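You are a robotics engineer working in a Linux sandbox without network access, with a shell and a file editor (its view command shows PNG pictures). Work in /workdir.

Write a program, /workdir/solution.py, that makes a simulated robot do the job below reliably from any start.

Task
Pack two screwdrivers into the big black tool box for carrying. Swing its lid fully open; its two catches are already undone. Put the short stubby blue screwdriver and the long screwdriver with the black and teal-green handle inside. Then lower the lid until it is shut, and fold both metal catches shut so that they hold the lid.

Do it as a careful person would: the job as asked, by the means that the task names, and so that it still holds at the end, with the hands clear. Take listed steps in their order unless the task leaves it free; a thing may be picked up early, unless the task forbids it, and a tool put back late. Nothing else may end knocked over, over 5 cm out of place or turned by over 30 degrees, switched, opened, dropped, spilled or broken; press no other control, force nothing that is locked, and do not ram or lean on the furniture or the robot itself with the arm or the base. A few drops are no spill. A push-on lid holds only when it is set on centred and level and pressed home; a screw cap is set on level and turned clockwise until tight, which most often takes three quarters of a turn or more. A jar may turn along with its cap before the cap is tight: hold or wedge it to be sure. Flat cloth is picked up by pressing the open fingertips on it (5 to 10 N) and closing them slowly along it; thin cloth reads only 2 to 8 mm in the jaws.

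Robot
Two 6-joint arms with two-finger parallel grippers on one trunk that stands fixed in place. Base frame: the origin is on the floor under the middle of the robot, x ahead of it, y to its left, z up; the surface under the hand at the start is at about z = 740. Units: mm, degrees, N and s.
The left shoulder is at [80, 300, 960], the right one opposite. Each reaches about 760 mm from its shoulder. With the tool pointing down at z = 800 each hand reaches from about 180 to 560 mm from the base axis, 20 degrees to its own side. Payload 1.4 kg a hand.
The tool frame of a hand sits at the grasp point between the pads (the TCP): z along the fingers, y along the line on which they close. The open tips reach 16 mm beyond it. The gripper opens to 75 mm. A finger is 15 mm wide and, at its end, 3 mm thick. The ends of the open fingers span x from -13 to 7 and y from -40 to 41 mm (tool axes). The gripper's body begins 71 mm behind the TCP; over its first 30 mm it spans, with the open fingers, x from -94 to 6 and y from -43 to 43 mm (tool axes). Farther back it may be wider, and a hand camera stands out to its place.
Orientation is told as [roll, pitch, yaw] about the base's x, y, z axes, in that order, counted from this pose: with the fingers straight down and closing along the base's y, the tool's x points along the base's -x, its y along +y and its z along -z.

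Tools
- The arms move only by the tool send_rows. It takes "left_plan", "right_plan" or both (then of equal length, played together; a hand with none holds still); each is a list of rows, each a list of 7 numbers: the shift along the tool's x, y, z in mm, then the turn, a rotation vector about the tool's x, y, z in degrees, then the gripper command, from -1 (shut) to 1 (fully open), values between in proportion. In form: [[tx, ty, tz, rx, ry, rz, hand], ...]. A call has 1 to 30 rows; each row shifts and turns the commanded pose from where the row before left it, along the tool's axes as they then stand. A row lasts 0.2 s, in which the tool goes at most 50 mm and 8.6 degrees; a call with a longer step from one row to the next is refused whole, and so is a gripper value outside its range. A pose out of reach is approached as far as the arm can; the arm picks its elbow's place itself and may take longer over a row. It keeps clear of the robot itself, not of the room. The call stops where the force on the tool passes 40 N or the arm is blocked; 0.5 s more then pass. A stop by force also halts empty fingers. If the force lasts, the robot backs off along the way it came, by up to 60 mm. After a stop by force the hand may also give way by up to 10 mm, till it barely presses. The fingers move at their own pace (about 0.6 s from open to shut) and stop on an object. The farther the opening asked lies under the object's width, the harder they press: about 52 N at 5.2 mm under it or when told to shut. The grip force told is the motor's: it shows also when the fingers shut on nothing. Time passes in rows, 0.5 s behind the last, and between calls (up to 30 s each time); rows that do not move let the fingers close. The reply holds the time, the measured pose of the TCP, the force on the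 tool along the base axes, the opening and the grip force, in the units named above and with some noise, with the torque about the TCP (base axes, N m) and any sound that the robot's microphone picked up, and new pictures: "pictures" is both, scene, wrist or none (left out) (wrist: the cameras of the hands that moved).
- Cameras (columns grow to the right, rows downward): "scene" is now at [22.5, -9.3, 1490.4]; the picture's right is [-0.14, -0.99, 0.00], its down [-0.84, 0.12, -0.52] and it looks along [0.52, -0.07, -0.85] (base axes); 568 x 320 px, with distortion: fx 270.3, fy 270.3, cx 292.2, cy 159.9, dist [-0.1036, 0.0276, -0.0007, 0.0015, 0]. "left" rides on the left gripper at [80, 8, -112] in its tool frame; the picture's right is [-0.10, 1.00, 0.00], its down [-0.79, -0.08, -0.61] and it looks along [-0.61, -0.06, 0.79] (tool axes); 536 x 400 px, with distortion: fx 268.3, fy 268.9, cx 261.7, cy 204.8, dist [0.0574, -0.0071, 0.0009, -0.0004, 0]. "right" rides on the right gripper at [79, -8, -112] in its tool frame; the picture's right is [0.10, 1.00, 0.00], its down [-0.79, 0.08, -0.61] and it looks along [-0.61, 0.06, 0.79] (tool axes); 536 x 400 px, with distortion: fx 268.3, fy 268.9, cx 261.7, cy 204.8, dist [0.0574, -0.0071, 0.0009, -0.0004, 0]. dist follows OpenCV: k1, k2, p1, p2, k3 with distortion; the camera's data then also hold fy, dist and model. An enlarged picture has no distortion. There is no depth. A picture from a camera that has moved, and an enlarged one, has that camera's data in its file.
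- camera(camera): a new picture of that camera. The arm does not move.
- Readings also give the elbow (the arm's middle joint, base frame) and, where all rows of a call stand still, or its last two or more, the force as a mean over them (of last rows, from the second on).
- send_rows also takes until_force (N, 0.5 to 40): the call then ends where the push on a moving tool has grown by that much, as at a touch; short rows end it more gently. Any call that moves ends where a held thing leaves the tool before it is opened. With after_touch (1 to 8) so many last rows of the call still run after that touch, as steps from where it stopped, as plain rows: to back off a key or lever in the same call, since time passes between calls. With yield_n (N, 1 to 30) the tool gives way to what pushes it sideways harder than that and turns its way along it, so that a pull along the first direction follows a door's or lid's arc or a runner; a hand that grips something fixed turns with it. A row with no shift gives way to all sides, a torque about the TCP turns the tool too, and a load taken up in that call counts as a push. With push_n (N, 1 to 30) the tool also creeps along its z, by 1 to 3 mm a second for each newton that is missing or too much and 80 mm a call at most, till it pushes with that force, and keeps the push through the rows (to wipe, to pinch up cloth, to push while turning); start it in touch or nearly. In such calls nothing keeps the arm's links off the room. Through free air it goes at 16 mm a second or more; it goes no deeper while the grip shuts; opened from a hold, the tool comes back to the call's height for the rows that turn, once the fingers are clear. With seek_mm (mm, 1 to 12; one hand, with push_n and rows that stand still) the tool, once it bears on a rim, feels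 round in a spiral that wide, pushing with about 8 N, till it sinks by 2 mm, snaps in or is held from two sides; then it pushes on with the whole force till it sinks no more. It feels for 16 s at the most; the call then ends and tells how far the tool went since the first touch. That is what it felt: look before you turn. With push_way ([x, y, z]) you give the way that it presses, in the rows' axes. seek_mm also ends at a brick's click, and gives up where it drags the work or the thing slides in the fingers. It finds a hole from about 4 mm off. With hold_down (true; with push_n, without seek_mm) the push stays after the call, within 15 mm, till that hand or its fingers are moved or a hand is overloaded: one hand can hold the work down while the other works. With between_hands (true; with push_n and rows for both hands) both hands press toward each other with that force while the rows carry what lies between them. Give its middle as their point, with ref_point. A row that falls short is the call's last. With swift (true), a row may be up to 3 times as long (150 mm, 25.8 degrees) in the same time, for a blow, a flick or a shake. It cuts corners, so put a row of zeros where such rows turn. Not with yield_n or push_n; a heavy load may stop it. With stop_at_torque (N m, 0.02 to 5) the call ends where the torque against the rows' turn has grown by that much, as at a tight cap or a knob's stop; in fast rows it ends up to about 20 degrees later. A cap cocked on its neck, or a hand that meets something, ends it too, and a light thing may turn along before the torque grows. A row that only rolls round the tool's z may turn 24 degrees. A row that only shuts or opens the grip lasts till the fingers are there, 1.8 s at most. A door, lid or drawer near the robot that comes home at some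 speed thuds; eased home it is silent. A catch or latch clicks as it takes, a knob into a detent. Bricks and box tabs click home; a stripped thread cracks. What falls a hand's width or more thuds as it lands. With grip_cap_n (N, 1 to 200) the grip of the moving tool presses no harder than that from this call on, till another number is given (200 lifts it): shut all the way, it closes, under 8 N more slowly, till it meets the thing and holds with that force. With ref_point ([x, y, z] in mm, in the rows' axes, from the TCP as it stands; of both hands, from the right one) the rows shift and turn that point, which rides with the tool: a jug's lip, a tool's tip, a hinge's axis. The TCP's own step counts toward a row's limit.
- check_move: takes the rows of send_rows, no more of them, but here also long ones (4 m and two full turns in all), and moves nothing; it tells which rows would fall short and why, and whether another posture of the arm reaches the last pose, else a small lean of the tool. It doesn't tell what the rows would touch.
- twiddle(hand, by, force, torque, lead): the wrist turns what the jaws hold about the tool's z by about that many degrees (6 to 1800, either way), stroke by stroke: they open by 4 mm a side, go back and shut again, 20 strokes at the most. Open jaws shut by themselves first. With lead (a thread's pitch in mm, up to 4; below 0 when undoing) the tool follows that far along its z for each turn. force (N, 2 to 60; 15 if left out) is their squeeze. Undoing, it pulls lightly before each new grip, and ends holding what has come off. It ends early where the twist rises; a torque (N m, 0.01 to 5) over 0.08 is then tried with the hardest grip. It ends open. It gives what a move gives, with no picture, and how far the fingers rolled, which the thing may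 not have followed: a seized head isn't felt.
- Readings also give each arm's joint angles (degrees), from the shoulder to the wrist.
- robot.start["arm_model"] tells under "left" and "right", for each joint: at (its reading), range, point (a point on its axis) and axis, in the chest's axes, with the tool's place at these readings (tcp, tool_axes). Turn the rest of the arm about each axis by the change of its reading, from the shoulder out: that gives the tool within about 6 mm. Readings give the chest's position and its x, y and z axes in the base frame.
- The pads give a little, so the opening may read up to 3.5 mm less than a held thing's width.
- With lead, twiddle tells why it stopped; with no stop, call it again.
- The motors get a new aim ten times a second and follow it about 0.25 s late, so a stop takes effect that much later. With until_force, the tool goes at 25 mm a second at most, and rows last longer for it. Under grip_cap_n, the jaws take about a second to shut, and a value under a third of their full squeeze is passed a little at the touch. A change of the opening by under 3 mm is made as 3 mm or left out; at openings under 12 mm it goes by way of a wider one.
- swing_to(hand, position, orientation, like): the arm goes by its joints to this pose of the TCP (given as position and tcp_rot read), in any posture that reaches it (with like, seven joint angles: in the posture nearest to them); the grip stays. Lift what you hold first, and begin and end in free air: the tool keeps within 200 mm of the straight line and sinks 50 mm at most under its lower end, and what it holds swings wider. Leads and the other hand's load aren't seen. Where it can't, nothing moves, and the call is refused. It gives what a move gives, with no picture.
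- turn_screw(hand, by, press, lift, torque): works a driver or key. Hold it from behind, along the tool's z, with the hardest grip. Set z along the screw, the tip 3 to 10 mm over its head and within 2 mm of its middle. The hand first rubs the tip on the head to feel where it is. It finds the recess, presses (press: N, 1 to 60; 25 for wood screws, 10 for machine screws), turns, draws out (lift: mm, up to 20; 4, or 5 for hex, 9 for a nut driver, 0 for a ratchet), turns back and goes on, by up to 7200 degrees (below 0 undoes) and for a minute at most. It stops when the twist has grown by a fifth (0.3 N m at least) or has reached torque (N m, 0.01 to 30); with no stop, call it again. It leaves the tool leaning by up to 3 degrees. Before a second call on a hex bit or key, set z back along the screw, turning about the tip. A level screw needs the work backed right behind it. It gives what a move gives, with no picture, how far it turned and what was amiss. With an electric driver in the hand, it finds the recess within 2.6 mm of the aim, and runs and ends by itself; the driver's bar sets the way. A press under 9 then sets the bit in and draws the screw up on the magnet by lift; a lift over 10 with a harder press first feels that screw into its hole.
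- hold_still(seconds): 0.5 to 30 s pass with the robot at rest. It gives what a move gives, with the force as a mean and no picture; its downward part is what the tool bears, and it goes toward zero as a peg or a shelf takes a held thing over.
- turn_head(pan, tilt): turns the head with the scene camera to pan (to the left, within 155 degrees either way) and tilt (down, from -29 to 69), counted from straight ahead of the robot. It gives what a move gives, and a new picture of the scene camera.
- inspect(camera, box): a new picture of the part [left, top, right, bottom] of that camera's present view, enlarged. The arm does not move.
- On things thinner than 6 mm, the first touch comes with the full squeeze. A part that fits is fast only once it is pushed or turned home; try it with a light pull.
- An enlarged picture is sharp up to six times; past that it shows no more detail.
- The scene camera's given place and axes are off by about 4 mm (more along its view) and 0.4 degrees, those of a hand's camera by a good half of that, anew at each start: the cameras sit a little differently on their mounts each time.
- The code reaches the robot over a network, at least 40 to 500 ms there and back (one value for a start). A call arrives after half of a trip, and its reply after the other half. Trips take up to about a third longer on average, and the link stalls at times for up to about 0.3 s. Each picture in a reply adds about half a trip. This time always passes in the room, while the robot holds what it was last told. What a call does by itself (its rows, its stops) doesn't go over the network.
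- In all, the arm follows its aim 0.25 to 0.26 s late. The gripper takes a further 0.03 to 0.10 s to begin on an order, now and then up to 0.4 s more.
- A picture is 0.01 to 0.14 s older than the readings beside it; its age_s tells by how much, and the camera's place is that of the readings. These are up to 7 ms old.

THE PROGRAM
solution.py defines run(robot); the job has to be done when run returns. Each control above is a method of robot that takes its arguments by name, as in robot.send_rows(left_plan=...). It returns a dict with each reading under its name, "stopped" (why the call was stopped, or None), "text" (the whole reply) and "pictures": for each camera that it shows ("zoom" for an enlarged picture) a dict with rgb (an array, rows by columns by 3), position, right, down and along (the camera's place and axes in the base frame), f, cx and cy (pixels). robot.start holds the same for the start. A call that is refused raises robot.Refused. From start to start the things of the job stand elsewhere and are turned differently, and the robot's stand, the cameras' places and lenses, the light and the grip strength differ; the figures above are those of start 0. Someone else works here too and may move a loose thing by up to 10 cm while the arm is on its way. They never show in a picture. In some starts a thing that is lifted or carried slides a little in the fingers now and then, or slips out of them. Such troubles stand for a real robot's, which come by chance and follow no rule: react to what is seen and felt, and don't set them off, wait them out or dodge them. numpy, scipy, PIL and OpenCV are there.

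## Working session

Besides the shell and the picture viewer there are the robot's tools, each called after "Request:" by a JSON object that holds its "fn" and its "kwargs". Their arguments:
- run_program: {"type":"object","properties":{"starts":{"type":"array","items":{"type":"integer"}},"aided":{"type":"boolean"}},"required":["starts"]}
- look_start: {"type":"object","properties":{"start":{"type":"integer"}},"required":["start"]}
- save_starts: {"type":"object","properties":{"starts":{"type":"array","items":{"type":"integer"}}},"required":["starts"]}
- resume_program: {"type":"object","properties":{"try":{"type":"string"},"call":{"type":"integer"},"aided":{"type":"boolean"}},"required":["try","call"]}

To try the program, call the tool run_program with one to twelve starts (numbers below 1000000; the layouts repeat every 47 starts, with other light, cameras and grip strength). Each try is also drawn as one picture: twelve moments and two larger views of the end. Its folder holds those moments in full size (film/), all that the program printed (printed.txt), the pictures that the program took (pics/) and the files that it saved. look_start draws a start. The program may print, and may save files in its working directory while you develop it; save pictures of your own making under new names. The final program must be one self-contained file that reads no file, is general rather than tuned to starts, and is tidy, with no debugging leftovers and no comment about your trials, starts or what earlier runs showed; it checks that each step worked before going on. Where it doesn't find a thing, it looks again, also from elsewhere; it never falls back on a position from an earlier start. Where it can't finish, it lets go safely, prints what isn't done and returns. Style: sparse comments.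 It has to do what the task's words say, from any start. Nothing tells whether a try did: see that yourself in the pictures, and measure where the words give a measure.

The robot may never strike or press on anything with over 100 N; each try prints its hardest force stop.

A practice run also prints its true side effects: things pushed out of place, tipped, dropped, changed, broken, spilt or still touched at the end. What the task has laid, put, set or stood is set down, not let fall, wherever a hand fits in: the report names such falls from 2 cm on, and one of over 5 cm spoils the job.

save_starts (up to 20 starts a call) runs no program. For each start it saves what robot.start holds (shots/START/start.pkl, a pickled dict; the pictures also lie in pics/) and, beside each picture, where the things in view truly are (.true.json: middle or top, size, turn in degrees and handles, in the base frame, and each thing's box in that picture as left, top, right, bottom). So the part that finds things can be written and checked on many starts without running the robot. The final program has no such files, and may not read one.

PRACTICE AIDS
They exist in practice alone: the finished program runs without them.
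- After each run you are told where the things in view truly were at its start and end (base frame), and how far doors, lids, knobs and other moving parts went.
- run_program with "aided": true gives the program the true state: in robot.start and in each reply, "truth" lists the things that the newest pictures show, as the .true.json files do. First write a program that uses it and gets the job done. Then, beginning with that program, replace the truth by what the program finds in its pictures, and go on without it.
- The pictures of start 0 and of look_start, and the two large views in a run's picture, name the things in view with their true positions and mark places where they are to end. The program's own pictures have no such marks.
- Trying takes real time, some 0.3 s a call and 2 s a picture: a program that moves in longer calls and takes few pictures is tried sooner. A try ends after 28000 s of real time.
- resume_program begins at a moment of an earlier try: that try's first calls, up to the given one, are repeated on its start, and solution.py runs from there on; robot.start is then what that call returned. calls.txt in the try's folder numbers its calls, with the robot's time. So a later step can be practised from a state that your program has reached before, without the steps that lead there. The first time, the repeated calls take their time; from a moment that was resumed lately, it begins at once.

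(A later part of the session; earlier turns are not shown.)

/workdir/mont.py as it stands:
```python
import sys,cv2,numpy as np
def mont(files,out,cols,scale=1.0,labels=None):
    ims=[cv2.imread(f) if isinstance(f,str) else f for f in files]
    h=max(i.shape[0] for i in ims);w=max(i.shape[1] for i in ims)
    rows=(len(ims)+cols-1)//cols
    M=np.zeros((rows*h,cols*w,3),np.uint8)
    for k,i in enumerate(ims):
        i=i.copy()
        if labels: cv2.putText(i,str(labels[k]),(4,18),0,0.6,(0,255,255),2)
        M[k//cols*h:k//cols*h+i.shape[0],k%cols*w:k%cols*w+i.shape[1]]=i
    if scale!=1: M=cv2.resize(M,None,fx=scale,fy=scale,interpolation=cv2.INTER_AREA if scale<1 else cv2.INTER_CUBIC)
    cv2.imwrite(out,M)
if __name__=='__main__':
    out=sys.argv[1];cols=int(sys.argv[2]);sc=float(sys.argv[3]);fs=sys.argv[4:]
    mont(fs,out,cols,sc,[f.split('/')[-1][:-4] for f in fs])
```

View /workdir/v/m0.png

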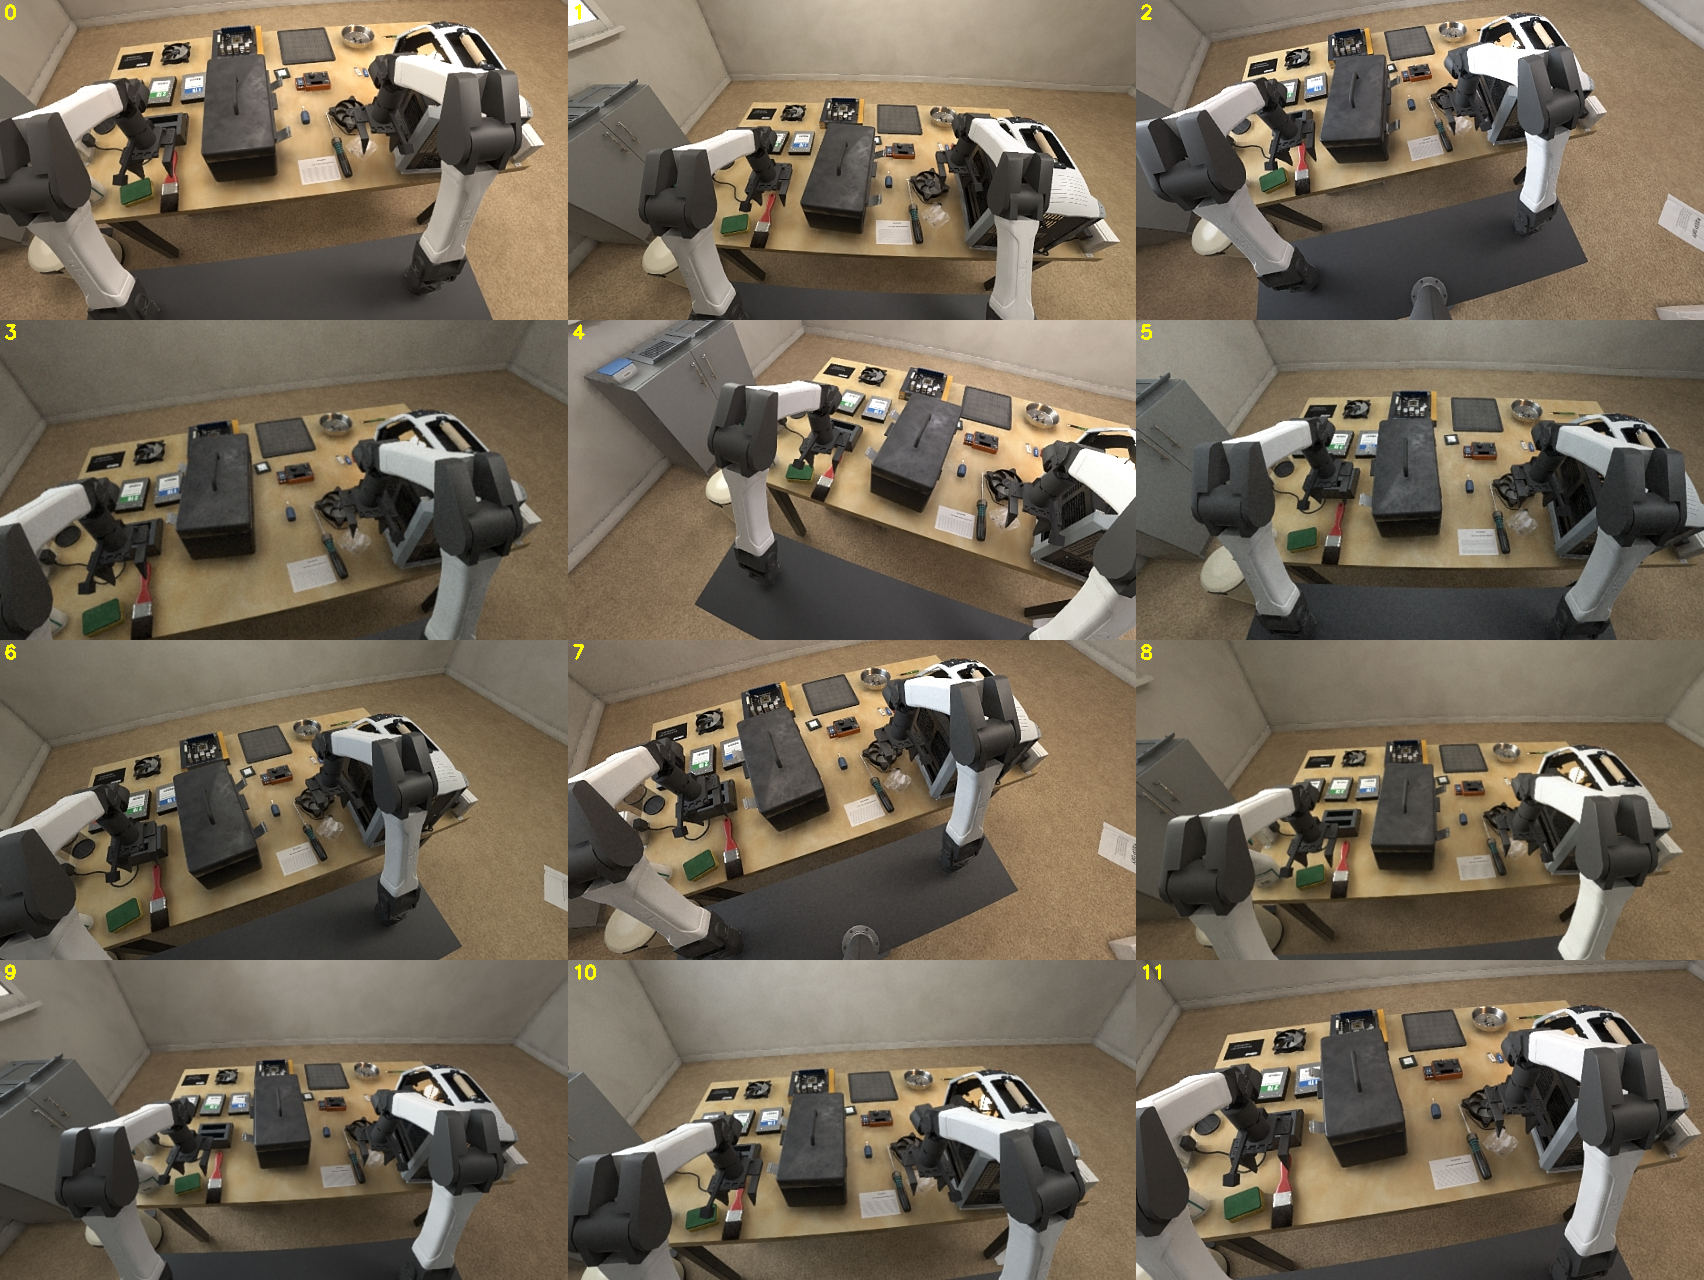

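View /workdir/v/m1.png

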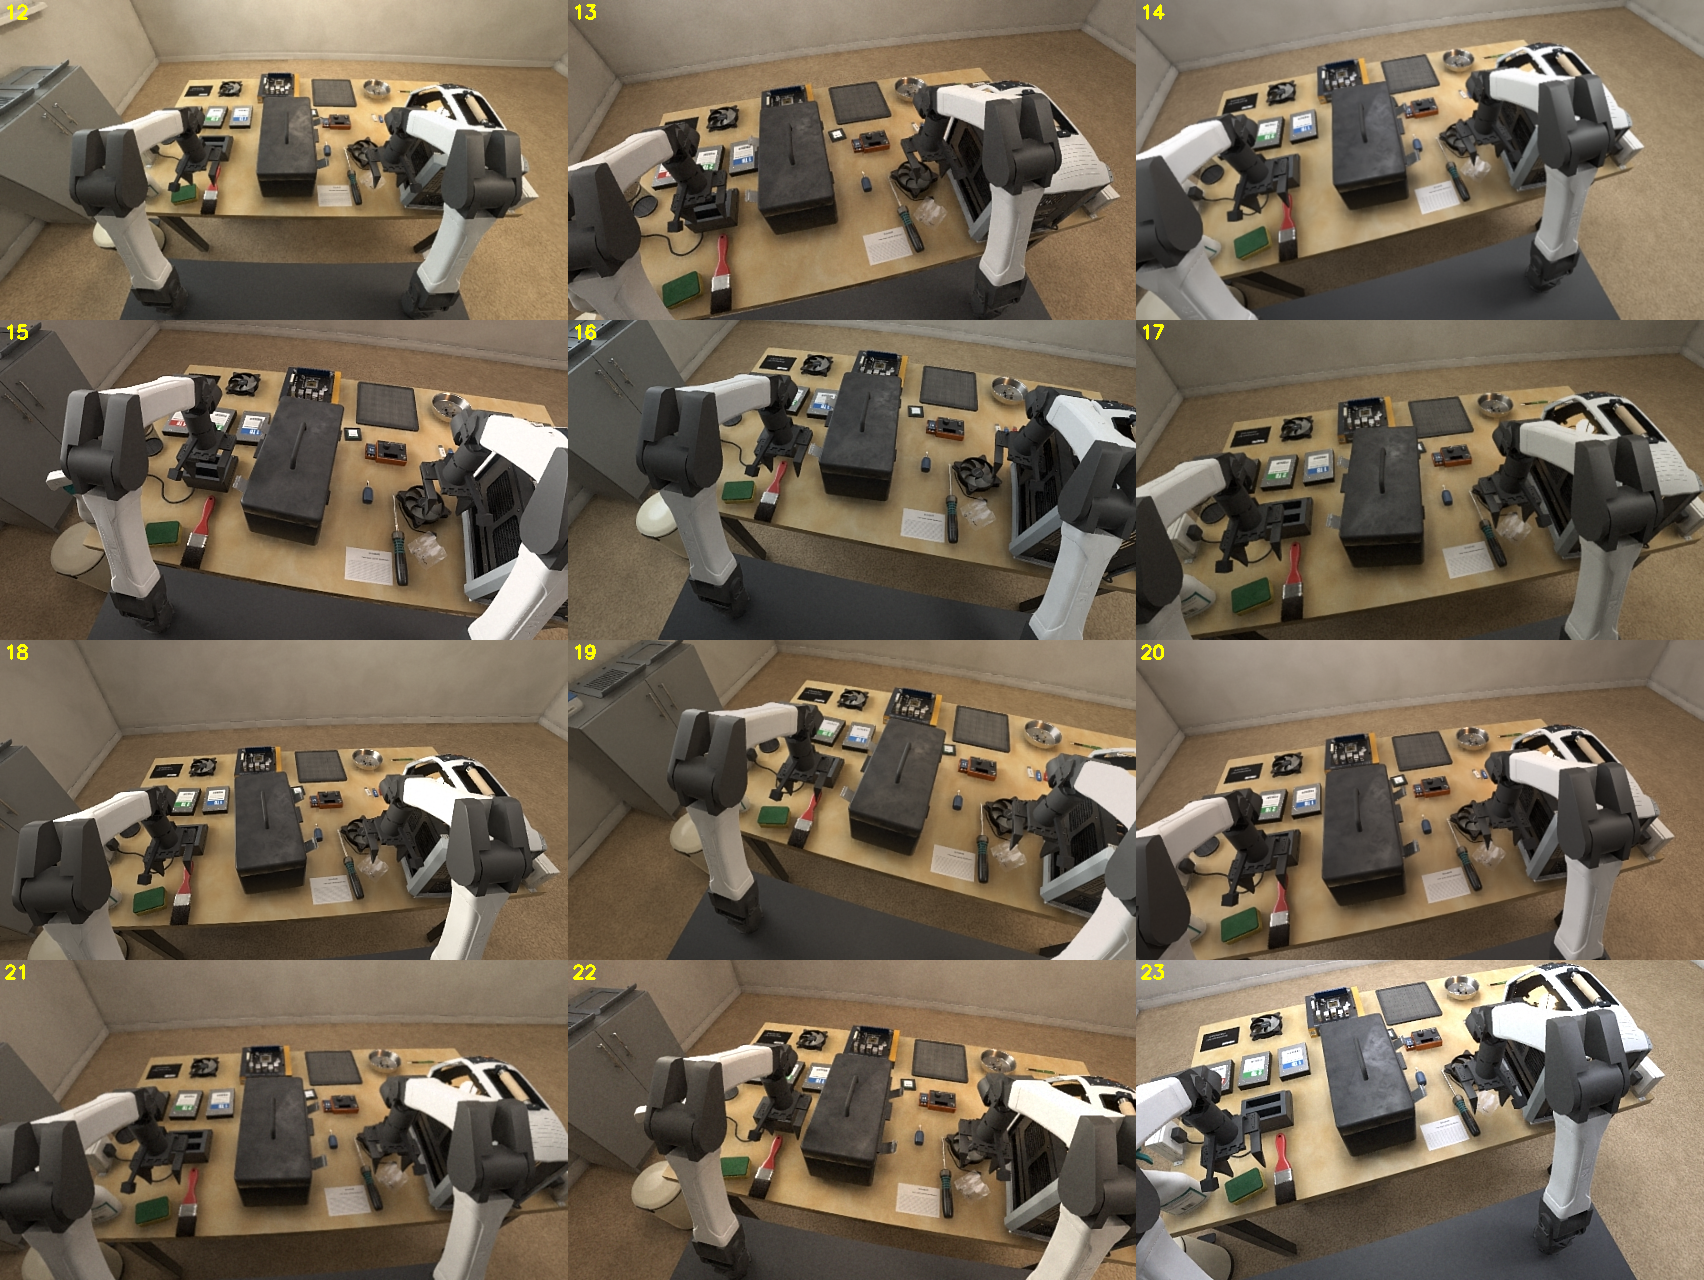

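```bash
cd /workdir; cat > solution.py <<'E'
import numpy as np, cv2
def proj(p,P):
    d=np.array(P,float)-p['position']
    z=d@p['along']
    return p['cx']+p['f']*(d@p['right'])/z, p['cy']+p['f']*(d@p['down'])/z
def run(robot):
    T={t['name']:t for t in robot.start['truth']} if isinstance(robot.start['truth'],list) else None
    print(robot.start['truth'])
    r=robot.turn_head(pan=0,tilt=52)
    print(r['text']); print(r.keys())
    p=r['pictures']['scene']
    def zoom(P,w,h):
        u,v=proj(p,P)
        r=robot.inspect(camera='scene',box=[int(u-w/2),int(v-h/2),int(u+w/2),int(v+h/2)])
        z=r['pictures']['zoom']
        print({k:(v if k!='rgb' else v.shape) for k,v in z.items()})
        return r
    c=T['tool box']['centre']
    r=zoom(c,240,150); print(r['text'])
    zoom(np.array(c)+[-130,0,30],130,80)
    zoom(np.array(c)+[110,0,70],130,80)
    zoom(T['tool box left catch']['centre'],50,40)
    zoom(T['stubby screwdriver']['centre'],60,40)
    zoom(T['screwdriver']['centre'],100,90)
E
```

```text
(no output)
```

Request:
{"fn": "run_program", "kwargs": {"starts": [0,4], "aided": true}}

```text
start 0: the program ran to its end; ended at 2 s after 7 calls; force stops 0; side effects: none; picture: runs/005_start0/film.png
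truly, at the start (base frame, mm): tool box lid middle [629.0, 75.0, 896.0], turned to -0.0 degrees (shut 0.0, open 105.0); stubby screwdriver middle [660.0, -140.0, 755.0], turned 90.0 degrees; tool box middle [629.0, 80.0, 801.0], turned 0.0 degrees; screwdriver middle [526.0, -227.0, 756.0], turned 94.0 degrees; tool box left catch middle [519.0, -47.0, 835.0], turned to 60.0 degrees (shut 0.0, open 60.0); tool box right catch middle [739.0, -47.0, 835.0], turned to 60.0 degrees (shut 0.0, open 60.0); dusting brush middle [455.0, 320.0, 748.0], turned -178.0 degrees; washer bag middle [498.0, -310.0, 748.0]; washer middle [490.0, -275.0, 741.0], turned 90.0 degrees; sponge middle [420.0, 420.0, 756.0]; washer middle [501.0, -287.0, 741.0], turned 90.0 degrees; warranty leaflet middle [435.0, -151.0, 740.0], its own corners [[481.0, -213.0, 740.0], [478.0, -88.0, 740.0], [388.0, -90.0, 740.0], [391.0, -215.0, 741.0]], 100% lying open; fan connector middle [552.0, -335.0, 743.0], turned 173.0 degrees; fan lead middle [583.0, -272.0, 742.0]; computer middle [529.0, -536.0, 922.0], turned 85.0 degrees; case fan rotor middle [642.0, -307.0, 753.0], turned to -0.0 degrees (shut 0.0, open 360.0)
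truly, at the end (base frame, mm): tool box lid middle [629.0, 75.0, 896.0], turned to -0.0 degrees (shut 0.0, open 105.0); stubby screwdriver middle [660.0, -140.0, 755.0], turned 90.0 degrees; tool box middle [629.0, 80.0, 801.0], turned 0.0 degrees; screwdriver middle [526.0, -227.0, 756.0], turned 94.0 degrees; tool box left catch middle [519.0, -47.0, 835.0], turned to 60.0 degrees (shut 0.0, open 60.0); tool box right catch middle [739.0, -47.0, 835.0], turned to 60.0 degrees (shut 0.0, open 60.0); dusting brush middle [455.0, 320.0, 748.0], turned -178.0 degrees; washer bag middle [498.0, -310.0, 748.0]; washer middle [490.0, -275.0, 741.0], turned 90.0 degrees; sponge middle [420.0, 420.0, 756.0]; washer middle [501.0, -287.0, 741.0], turned 90.0 degrees; warranty leaflet middle [435.0, -151.0, 740.0], its own corners [[481.0, -213.0, 740.0], [478.0, -88.0, 740.0], [388.0, -90.0, 740.0], [391.0, -215.0, 741.0]], 100% lying open; fan connector middle [552.0, -335.0, 743.0], turned 173.0 degrees; fan lead middle [583.0, -272.0, 742.0]; computer middle [529.0, -536.0, 922.0], turned 85.0 degrees; case fan rotor middle [642.0, -307.0, 753.0], turned to -0.0 degrees (shut 0.0, open 360.0)
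truly, parts that move: tool box lid turns from 0 (shut) to 105 (open) degrees: -0 at the start, -0 to -0 on the way, -0 at the end; tool box left catch turns from 0 (shut) to 60 (open) degrees: 60 at the start, 60 to 60 on the way, 60 at the end; tool box right catch turns from 0 (shut) to 60 (open) degrees: 60 at the start, 60 to 60 on the way, 60 at the end; case fan rotor turns from 0 (shut) to 360 (open) degrees: -0 at the start, -0 to -0 on the way, -0 at the end
ght_position: [397.9, -298.3, 884.6]
right_tcp_rot: [0.5, -0.3, 0.4]
right_ft_force: [-0.3, -0.6, 0.6]
right_moment: [-0.01, 0.0, 0.04]
right_grip_width: 74.9
right_finger_force: 0.1
right_joint angles: [0.1, 26.7, 0.0, 93.3, 59.7, 89.5, -0.3]
right_elbow: [198.9, -300.2, 1195.9]
chest position: [-0.1, 0.1, 960.1]
chest axes: [[1.0, 0.0, 0.0], [0.0, 1.0, 0.0], [0.0, 0.0, 1.0]]
head pan, tilt: [0.0, 52.1]
dict_keys(['stopped', 'text', 'time_s', 'left_position', 'left_tcp_rot', 'left_ft_force', 'left_moment', 'left_grip_width', 'left_finger_force', 'left_joint angles', 'left_elbow', 'right_position', 'right_tcp_rot', 'right_ft_force', 'right_moment', 'right_grip_width', 'right_finger_force', 'right_joint angles', 'right_elbow', 'chest position', 'chest axes', 'head pan, tilt', 'truth', 'pictures'])
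{'position': array([  29.9,   -0. , 1498.5]), 'right': array([-1.e-04, -1.e+00,  0.e+00]), 'down': array([-7.885e-01,  1.000e-04, -6.150e-01]), 'along': array([ 6.150e-01, -1.000e-04, -7.885e-01]), 'f': 553.0, 'cx': 337.7, 'cy': 187.1, 'age_s': 0.028, 'rgb': (319, 568, 3)}
2.05 times; it has an f, cx and cy of its own
{'position': array([  29.9,   -0. , 1498.5]), 'right': array([-1.e-04, -1.e+00,  0.e+00]), 'down': array([-7.885e-01,  1.000e-04, -6.150e-01]), 'along': array([ 6.150e-01, -1.000e-04, -7.885e-01]), 'f': 1059.8, 'cx': 393.4, 'cy': 106.9, 'age_s': 0.035, 'rgb': (319, 568, 3)}
{'position': array([  29.9,   -0. , 1498.5]), 'right': array([-1.e-04, -1.e+00,  0.e+00]), 'down': array([-7.885e-01,  1.000e-04, -6.150e-01]), 'along': array([ 6.150e-01, -1.000e-04, -7.885e-01]), 'f': 1050.4, 'cx': 381.3, 'cy': 361.4, 'age_s': 0.019, 'rgb': (319, 568, 3)}
{'position': array([  29.9,   -0. , 1498.5]), 'right': array([-1.e-04, -1.e+00,  0.e+00]), 'down': array([-7.885e-01,  1.000e-04, -6.150e-01]), 'along': array([ 6.150e-01, -1.000e-04, -7.885e-01]), 'f': 2148.8, 'cx': 166.0, 'cy': 102.9, 'age_s': 0.036, 'rgb': (319, 568, 3)}
{'position': array([  29.9,   -0. , 1498.5]), 'right': array([-1.e-04, -1.e+00,  0.e+00]), 'down': array([-7.885e-01,  1.000e-04, -6.150e-01]), 'along': array([ 6.150e-01, -1.000e-04, -7.885e-01]), 'f': 2139.0, 'cx': -25.0, 'cy': 254.3, 'age_s': 0.043, 'rgb': (319, 568, 3)}
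{'position': array([  29.9,   -0. , 1498.5]), 'right': array([-1.e-04, -1.e+00,  0.e+00]), 'down': array([-7.885e-01,  1.000e-04, -6.150e-01]), 'along': array([ 6.150e-01, -1.000e-04, -7.885e-01]), 'f': 936.2, 'cx': 40.7, 'cy': 91.2, 'age_s': 0.017, 'rgb': (319, 568, 3)}

start 4: the program ran to its end; ended at 2 s after 7 calls; force stops 0; side effects: none; picture: runs/005_start4/film.png
truly, at the start (base frame, mm): tool box lid middle [631.0, 45.0, 896.0], turned to -0.0 degrees (shut 0.0, open 105.0); stubby screwdriver middle [660.0, -140.0, 755.0], turned 90.0 degrees; tool box middle [631.0, 40.0, 801.0], turned 174.0 degrees; screwdriver middle [526.0, -227.0, 756.0], turned 94.0 degrees; tool box left catch middle [753.0, 155.0, 835.0], turned to 60.0 degrees (shut 0.0, open 60.0); tool box right catch middle [534.0, 177.0, 835.0], turned to 60.0 degrees (shut 0.0, open 60.0); dusting brush middle [455.0, 320.0, 748.0], turned -178.0 degrees; washer bag middle [498.0, -310.0, 748.0]; washer middle [490.0, -275.0, 741.0], turned 90.0 degrees; washer middle [501.0, -287.0, 741.0], turned 90.0 degrees; sponge middle [420.0, 420.0, 756.0]; warranty leaflet middle [435.0, -151.0, 740.0], its own corners [[481.0, -213.0, 740.0], [478.0, -88.0, 740.0], [388.0, -90.0, 740.0], [391.0, -215.0, 741.0]], 100% lying open; fan connector middle [552.0, -335.0, 743.0], turned 173.0 degrees; fan lead middle [583.0, -272.0, 742.0]; computer middle [529.0, -536.0, 922.0], turned 85.0 degrees; supply switch middle [371.0, -524.0, 800.0], turned to -10.0 degrees (shut -10.0, open 10.0)
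truly, at the end (base frame, mm): tool box lid middle [631.0, 45.0, 896.0], turned to -0.0 degrees (shut 0.0, open 105.0); stubby screwdriver middle [660.0, -140.0, 755.0], turned 90.0 degrees; tool box middle [631.0, 40.0, 801.0], turned 174.0 degrees; screwdriver middle [526.0, -227.0, 756.0], turned 94.0 degrees; tool box left catch middle [753.0, 155.0, 835.0], turned to 60.0 degrees (shut 0.0, open 60.0); tool box right catch middle [534.0, 177.0, 835.0], turned to 60.0 degrees (shut 0.0, open 60.0); dusting brush middle [455.0, 320.0, 748.0], turned -178.0 degrees; washer bag middle [498.0, -310.0, 748.0]; washer middle [490.0, -275.0, 741.0], turned 90.0 degrees; washer middle [501.0, -287.0, 741.0], turned 90.0 degrees; sponge middle [420.0, 420.0, 756.0]; warranty leaflet middle [435.0, -151.0, 740.0], its own corners [[481.0, -213.0, 740.0], [478.0, -88.0, 740.0], [388.0, -90.0, 740.0], [391.0, -215.0, 741.0]], 100% lying open; fan connector middle [552.0, -335.0, 743.0], turned 173.0 degrees; fan lead middle [583.0, -272.0, 742.0]; computer middle [529.0, -536.0, 922.0], turned 85.0 degrees; case fan rotor middle [642.0, -307.0, 753.0], turned to -0.0 degrees (shut 0.0, open 360.0)
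truly, parts that move: tool box lid turns from 0 (shut) to 105 (open) degrees: -0 at the start, -0 to -0 on the way, -0 at the end; tool box left catch turns from 0 (shut) to 60 (open) degrees: 60 at the start, 60 to 60 on the way, 60 at the end; tool box right catch turns from 0 (shut) to 60 (open) degrees: 60 at the start, 60 to 60 on the way, 60 at the end; supply switch turns from -10 (shut) to 10 (open) degrees: -10 at the start, -10 to -10 on the way, -10 at the end; case fan rotor turns from 0 (shut) to 360 (open) degrees: -0 at the start, -0 to -0 on the way, -0 at the end
6.1]
right_position: [398.9, -297.5, 884.3]
right_tcp_rot: [0.3, -0.5, 0.5]
right_ft_force: [-0.4, 0.1, -0.1]
right_moment: [0.0, 0.02, 0.03]
right_grip_width: 75.0
right_finger_force: 0.1
right_joint angles: [0.3, 26.8, 0.0, 93.2, 59.5, 89.7, -0.2]
right_elbow: [198.9, -299.0, 1195.9]
chest position: [0.1, 0.1, 959.9]
chest axes: [[1.0, 0.0, 0.0], [0.0, 1.0, 0.0], [0.0, 0.0, 1.0]]
head pan, tilt: [0.0, 52.0]
dict_keys(['stopped', 'text', 'time_s', 'left_position', 'left_tcp_rot', 'left_ft_force', 'left_moment', 'left_grip_width', 'left_finger_force', 'left_joint angles', 'left_elbow', 'right_position', 'right_tcp_rot', 'right_ft_force', 'right_moment', 'right_grip_width', 'right_finger_force', 'right_joint angles', 'right_elbow', 'chest position', 'chest axes', 'head pan, tilt', 'truth', 'pictures'])
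{'position': array([  29.8,   -0. , 1498.5]), 'right': array([-5.e-04, -1.e+00,  0.e+00]), 'down': array([-7.883e-01,  4.000e-04, -6.153e-01]), 'along': array([ 6.153e-01, -3.000e-04, -7.883e-01]), 'f': 499.6, 'cx': 309.5, 'cy': 187.2, 'age_s': 0.047, 'rgb': (319, 568, 3)}
2.04 times; it has an f, cx and cy of its own
{'position': array([  29.8,   -0. , 1498.5]), 'right': array([-6.e-04, -1.e+00,  0.e+00]), 'down': array([-7.883e-01,  4.000e-04, -6.153e-01]), 'along': array([ 6.153e-01, -3.000e-04, -7.883e-01]), 'f': 961.9, 'cx': 333.5, 'cy': 114.7, 'age_s': 0.05, 'rgb': (319, 568, 3)}
{'position': array([  29.8,   -0. , 1498.5]), 'right': array([-6.e-04, -1.e+00,  0.e+00]), 'down': array([-7.883e-01,  4.000e-04, -6.153e-01]), 'along': array([ 6.153e-01, -3.000e-04, -7.883e-01]), 'f': 952.2, 'cx': 329.5, 'cy': 341.9, 'age_s': 0.033, 'rgb': (319, 568, 3)}
{'position': array([  29.8,   -0. , 1498.5]), 'right': array([-6.e-04, -1.e+00,  0.e+00]), 'down': array([-7.883e-01,  4.000e-04, -6.153e-01]), 'along': array([ 6.153e-01, -3.000e-04, -7.883e-01]), 'f': 1915.1, 'cx': 602.6, 'cy': 490.8, 'age_s': 0.026, 'rgb': (319, 568, 3)}
{'position': array([  29.8,   -0. , 1498.5]), 'right': array([-6.e-04, -1.e+00,  0.e+00]), 'down': array([-7.883e-01,  4.000e-04, -6.153e-01]), 'along': array([ 6.153e-01, -3.000e-04, -7.883e-01]), 'f': 1936.9, 'cx': 6.6, 'cy': 238.3, 'age_s': 0.042, 'rgb': (319, 568, 3)}
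{'position': array([  29.8,   -0. , 1498.5]), 'right': array([-6.e-04, -1.e+00,  0.e+00]), 'down': array([-7.883e-01,  4.000e-04, -6.153e-01]), 'along': array([ 6.153e-01, -3.000e-04, -7.883e-01]), 'f': 846.1, 'cx': 65.2, 'cy': 98.3, 'age_s': 0.035, 'rgb': (319, 568, 3)}
```

```bash
cd /workdir; ls runs/005_start0 runs/005_start0/*/; python3 mont.py v/a.png 3 1 runs/005_start0/pics/*zoom.png runs/005_start4/pics/*zoom.png
```

```text
runs/005_start0:
calls.txt
film
film.png
pics
printed.txt
solution.py

runs/005_start0/film/:
00_0s.png
01_0s.png
02_0s.png
03_1s.png
04_1s.png
05_1s.png
06_1s.png
07_1s.png
08_1s.png
09_2s.png
10_2s.png
11_2s.png

runs/005_start0/pics/:
000_left.json
000_left.png
000_right.json
000_right.png
000_scene.json
000_scene.png
001_scene.json
001_scene.png
002_zoom.json
002_zoom.png
003_zoom.json
003_zoom.png
004_zoom.json
004_zoom.png
005_zoom.json
005_zoom.png
006_zoom.json
006_zoom.png
007_zoom.json
007_zoom.png
```

View /workdir/v/a.png

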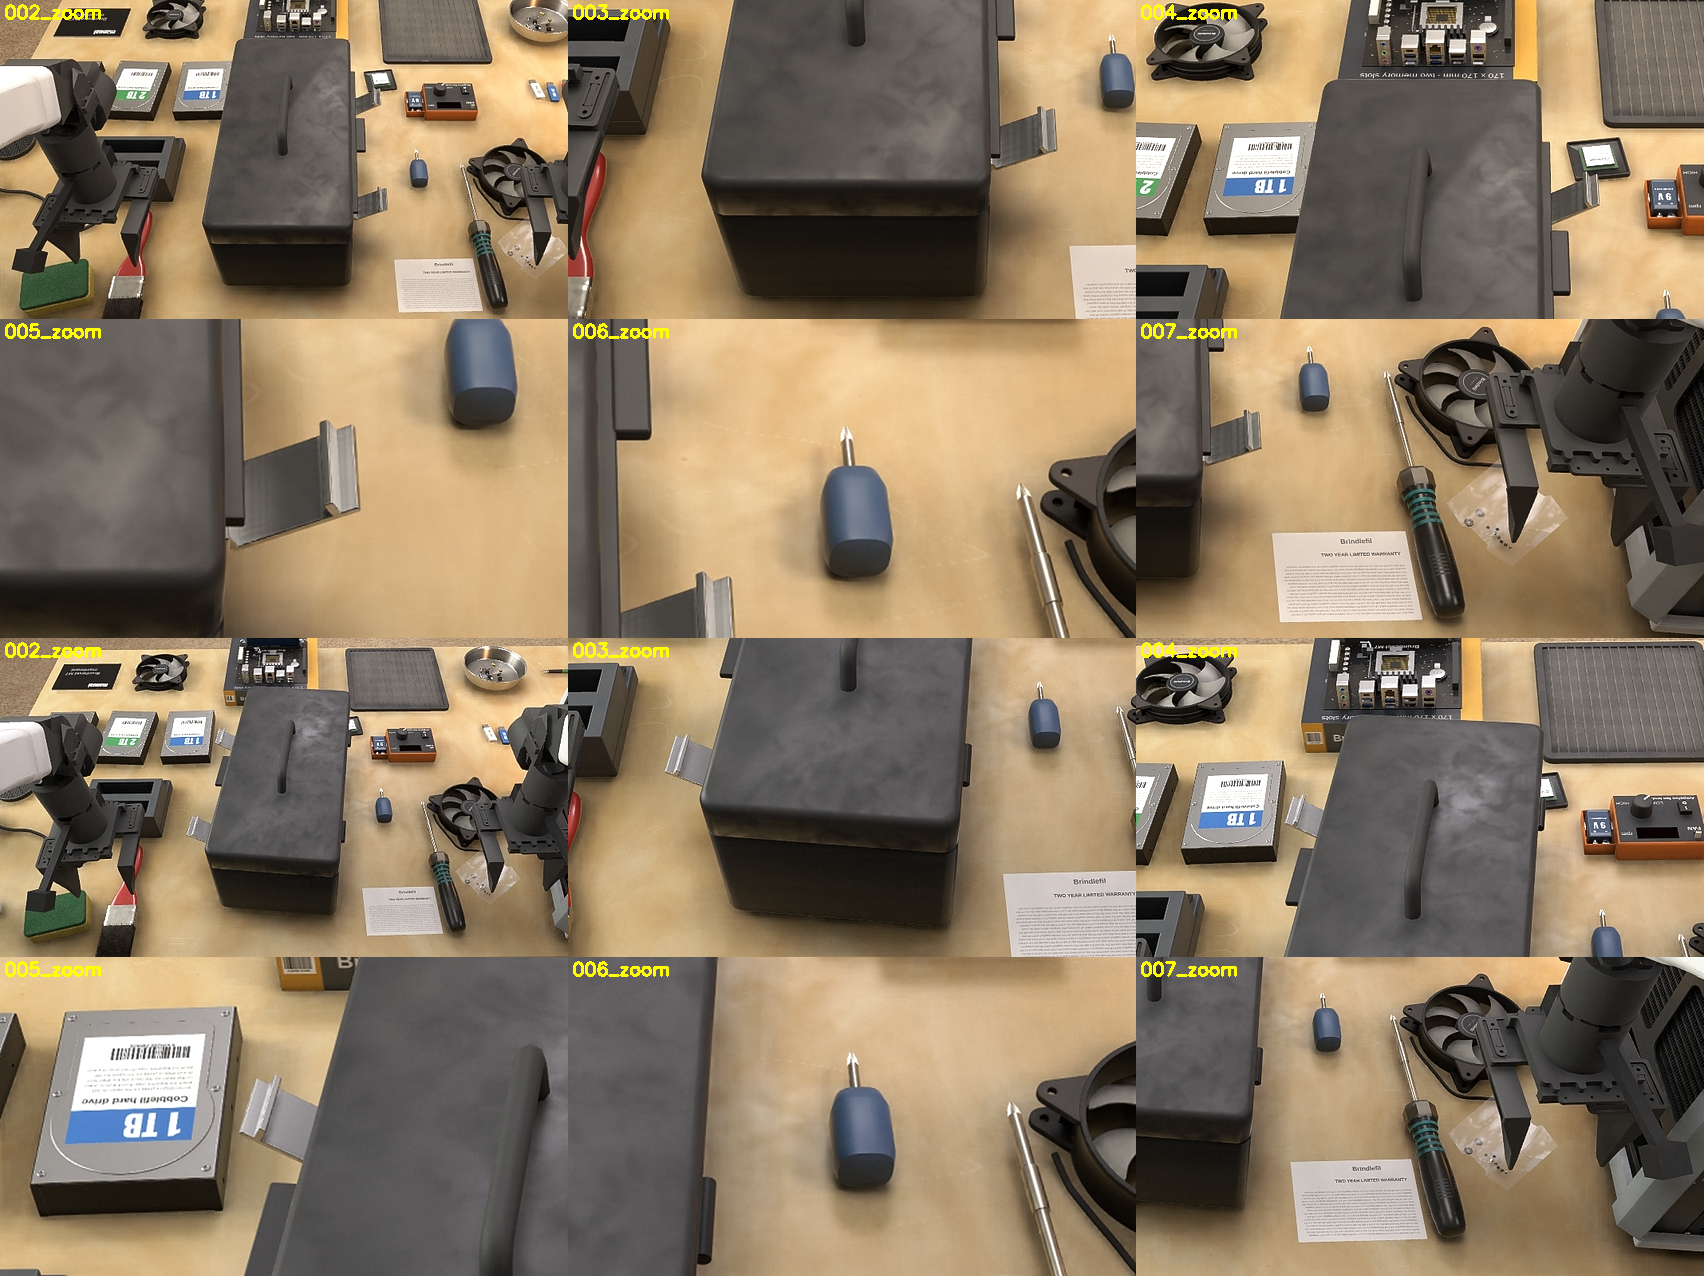

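View /workdir/runs/005_start0/film.png

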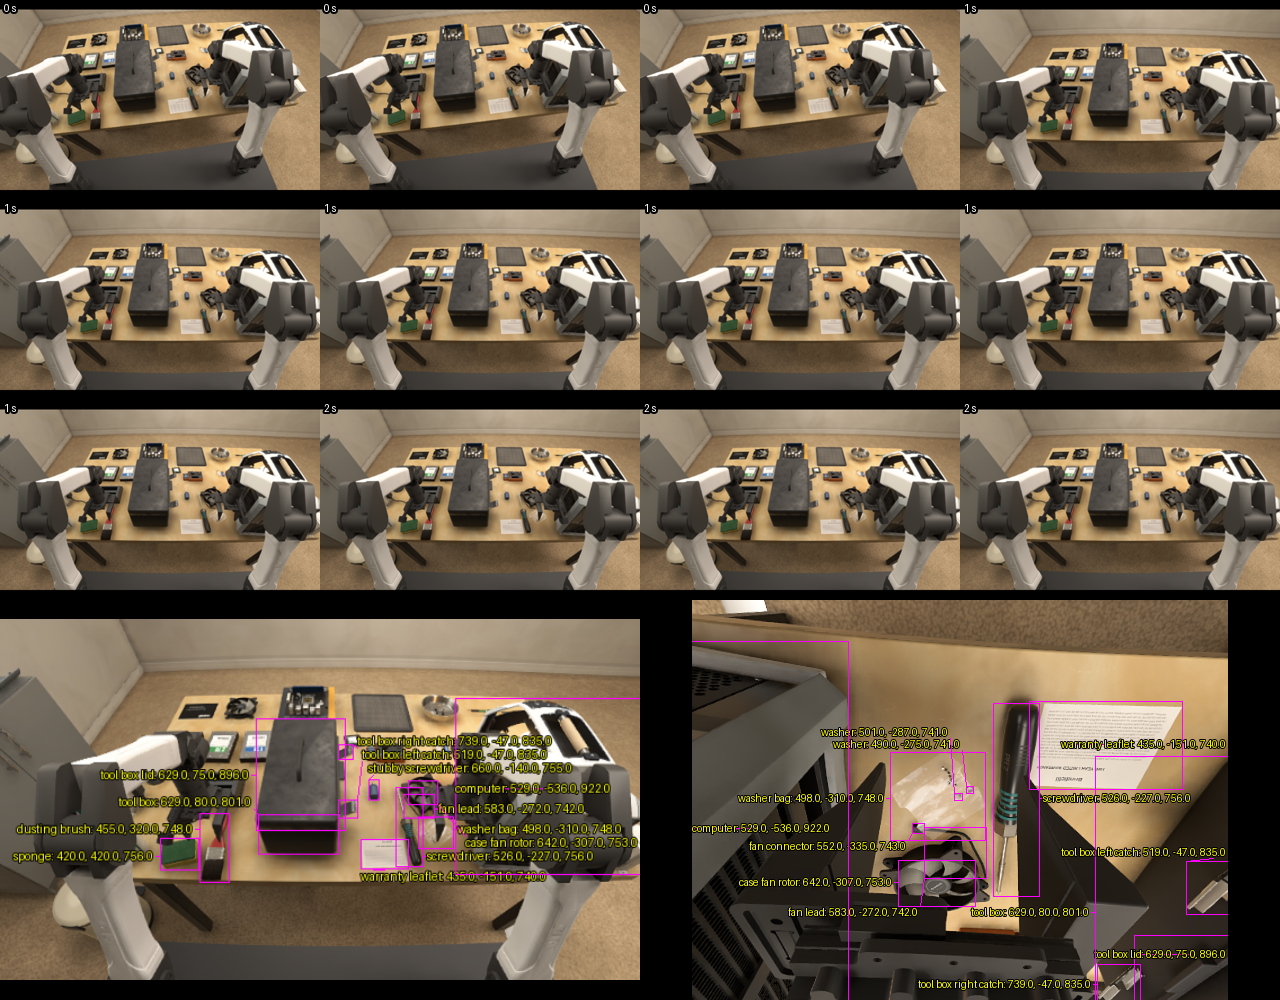

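```bash
cd /workdir; cat > lib0.py <<'E'
import numpy as np, cv2
from scipy.spatial.transform import Rotation as Rot
DOWN=np.diag([-1.,1,-1])
def rpy(r): return Rot.from_euler('xyz',r,degrees=True).as_matrix()@DOWN
def torpy(R): return Rot.from_matrix(R@DOWN).as_euler('xyz',degrees=True)
def rv(v): return Rot.from_rotvec(v,degrees=True).as_matrix()
def lg(R): return Rot.from_matrix(R).as_rotvec(degrees=True)
def unit(v):
    v=np.asarray(v,float); return v/np.linalg.norm(v)
def axrot(a,deg):
    t=np.radians(deg);K=np.array([[0,-a[2],a[1]],[a[2],0,-a[0]],[-a[1],a[0],0]])
    return np.eye(3)+np.sin(t)*K+(1-np.cos(t))*K@K
class Kin:
    def __init__(s,start,side):
        m=start['arm_model'][side]; idx=[0,1,3,4,5,6]; s.idx=idx
        c=np.array(start['chest position'])
        s.q0=np.array(m['at'])[idx]; s.lo,s.hi=np.array(m['range'])[idx].T
        s.pt=np.array(m['point'])[idx]+c; s.ax=np.array([unit(m['axis'][i]) for i in idx])
        s.tcp=np.array(m['tcp'])+c; s.R0=Rot.from_matrix(np.array(m['tool_axes']).T).as_matrix()
    def fk(s,q):
        R=np.eye(3);t=np.zeros(3);P=[];A=[]
        for k in range(6):
            P.append(R@s.pt[k]+t);A.append(R@s.ax[k])
            Q=axrot(s.ax[k],q[k]-s.q0[k])
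            t=t+R@(s.pt[k]-Q@s.pt[k]);R=R@Q
        return R@s.tcp+t,R@s.R0,np.array(P),np.array(A)
    def ik(s,p,R,q=None,it=60):
        q=s.q0.copy() if q is None else np.array(q,float)
        for i in range(it):
            p1,R1,P,A=s.fk(q)
            e=np.r_[p-p1,200*np.radians(lg(R@R1.T))]
            if np.linalg.norm(e)<0.05: break
            J=np.r_[np.cross(A,p1-P).T,200*A.T]
            dq=np.degrees(np.linalg.solve(J.T@J+np.eye(6)*100,J.T@e))
            dq*=min(1,15/np.abs(dq).max())
            q=np.clip(q+dq,s.lo,s.hi)
        return q,np.linalg.norm(e)
def look(z,xhint):
    z=unit(z);x=unit(np.array(xhint,float)-z*(z@np.array(xhint,float)));return np.c_[x,np.cross(z,x),z]
E
python3 - <<'E'
import sys; sys.path.insert(0,'/workdir')
from lib0 import *
import pickle
s=pickle.load(open('/workdir/shots/0/start.pkl','rb'))
K=Kin(s,'right')
# max radial reach vs tilt, by roll
for z in (755,850,920):
  for roll in (0,90):
    out=[]
    for tilt in range(0,100,10):
        R=rpy([0,-tilt,0])@rv([0,0,roll]); best=None;q=None
        for x in range(400,900,5):
            q,e=K.ik(np.array([x,-300,z]),R,q)
            if e<0.5: best=x
            elif best: break
        out.append(best)
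    print(z,roll,out)
E
```

```text
755 0 [550, 590, 635, 675, 715, 750, 780, 800, 810, 810]
755 90 [590, 635, 675, 715, 745, 775, 795, 805, 805, None]
850 0 [530, 575, 620, 660, 705, 745, 780, 805, 825, 830]
850 90 [575, 620, 660, 705, 740, 775, 800, 820, 825, 820]
920 0 [500, 550, 595, 640, 685, 730, 765, 800, 820, 835]
920 90 [540, 595, 640, 685, 725, 765, 795, 815, 830, 830]
```

```bash
cd /workdir; cat > lib1.py <<'E'

class Arm:
    def __init__(s,robot,side):
        s.robot=robot;s.side=side;s.kin=Kin(robot.start,side);s.take(robot.start)
        s.cp=s.p.copy();s.cR=s.R.copy();s.g=1.0
    def take(s,r):
        s.r=r;s.p=np.array(r[s.side+'_position']);s.R=rpy(r[s.side+'_tcp_rot']);s.F=np.array(r[s.side+'_ft_force']);s.w=r[s.side+'_grip_width']
        s.q=np.array(r[s.side+'_joint angles'])[s.kin.idx]
    def rows(s,way,step=35,ang=6.5):
        rows=[];p,R=s.cp,s.cR
        for (p1,R1) in way:
            p1=np.array(p1,float);w=lg(R.T@R1);d=p1-p
            n=max(1,int(np.ceil(max(np.linalg.norm(d)/step,np.linalg.norm(w)/ang))))
            for k in range(n):
                rows.append([*(R.T@d/n),*(w/n),s.g]);R=R@rv(w/n)
            p,R=p1,R1
        return [[float(x) for x in r] for r in rows],p,R
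    def go(s,way,step=35,ang=6.5,rest=0,log=True,**kw):
        rows,p,R=s.rows(way,step,ang); rows+=[[0,0,0,0,0,0,s.g]]*rest
        pic=kw.pop('pictures','none')
        for i in range(0,len(rows),30):
            r=s.robot.send_rows(**{s.side+'_plan':rows[i:i+30]},pictures=pic if i+30>=len(rows) else 'none',**kw)
            s.take(r)
            if r['stopped']: break
        s.cp,s.cR=p,R
        if log: print(s.side,'t',r['time_s'],'cmd',np.round(p),'err',np.round(s.p-p,1),np.round(lg(s.R@R.T),1),'F',s.F,'w',s.w,'q',s.q,r['stopped'] or '')
        return r
def proj(p,P):
    d=np.array(P,float)-p['position']
    z=d@p['along']
    return p['cx']+p['f']*(d@p['right'])/z, p['cy']+p['f']*(d@p['down'])/z
def zoom(robot,p,P,w,h,cam='scene'):
    u,v=proj(p,P)
    H,W=p['rgb'].shape[:2]
    u=np.clip(u,w/2,W-w/2);v=np.clip(v,h/2,H-h/2)
    return robot.inspect(camera=cam,box=[int(u-w/2),int(v-h/2),int(u+w/2),int(v+h/2)])
E
cat > x.py <<'E'
def run(robot):
    T={t['name']:t for t in robot.start['truth']}
    r=robot.turn_head(pan=0,tilt=52);p=r['pictures']['scene']
    A=Arm(robot,'right');B=Arm(robot,'left')
    A.go([([400,-250,980],rpy([0,0,0]))])
    for k in range(3): A.go([(A.cp,A.cR)])
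    r=A.go([(A.cp+[0,0,1],A.cR)]); print(r['text'])
    r=A.go([(A.cp+[0,0,1],A.cR)])
    r=A.go([(A.cp+[0,0,1],A.cR)])
    r=A.go([(A.cp+[0,0,1],A.cR)])
    A.go([([520,-120,930],rpy([0,-10,45]))],rest=2,pictures='wrist');zoom(robot,p,A.p+[-30,-30,60],140,100)
    A.go([([560,-110,900],rpy([0,-20,60]))],rest=2,pictures='wrist');zoom(robot,p,A.p+[-30,-30,60],140,100)
    A.go([([560,-110,1000],rpy([0,-20,60])),([560,0,1000],rpy([0,-30,45]))],rest=2,pictures='wrist');zoom(robot,p,A.p+[-30,-30,60],140,100)
    A.go([([560,-100,1050],rpy([0,-90,10]))],rest=2,pictures='wrist');zoom(robot,p,A.p+[-80,0,0],140,100)
    A.go([([560,-100,1050],rpy([0,-90,10])@rv([0,0,90]))],rest=2,pictures='wrist');zoom(robot,p,A.p+[-80,0,0],140,100)
    A.g=-1
    A.go([([560,-100,1050],rpy([0,-90,10])@rv([0,0,-90]))],rest=2,pictures='wrist');zoom(robot,p,A.p+[-80,0,0],140,100)
    B.go([([450,300,1000],rpy([0,0,0])),([560,200,980],rpy([0,-10,-60]))],rest=2,pictures='wrist')
    B.go([([500,260,880],rpy([0,-20,-45]))],rest=2,pictures='wrist')
E
cat lib0.py lib1.py x.py > solution.py
```

```text
(no output)
```

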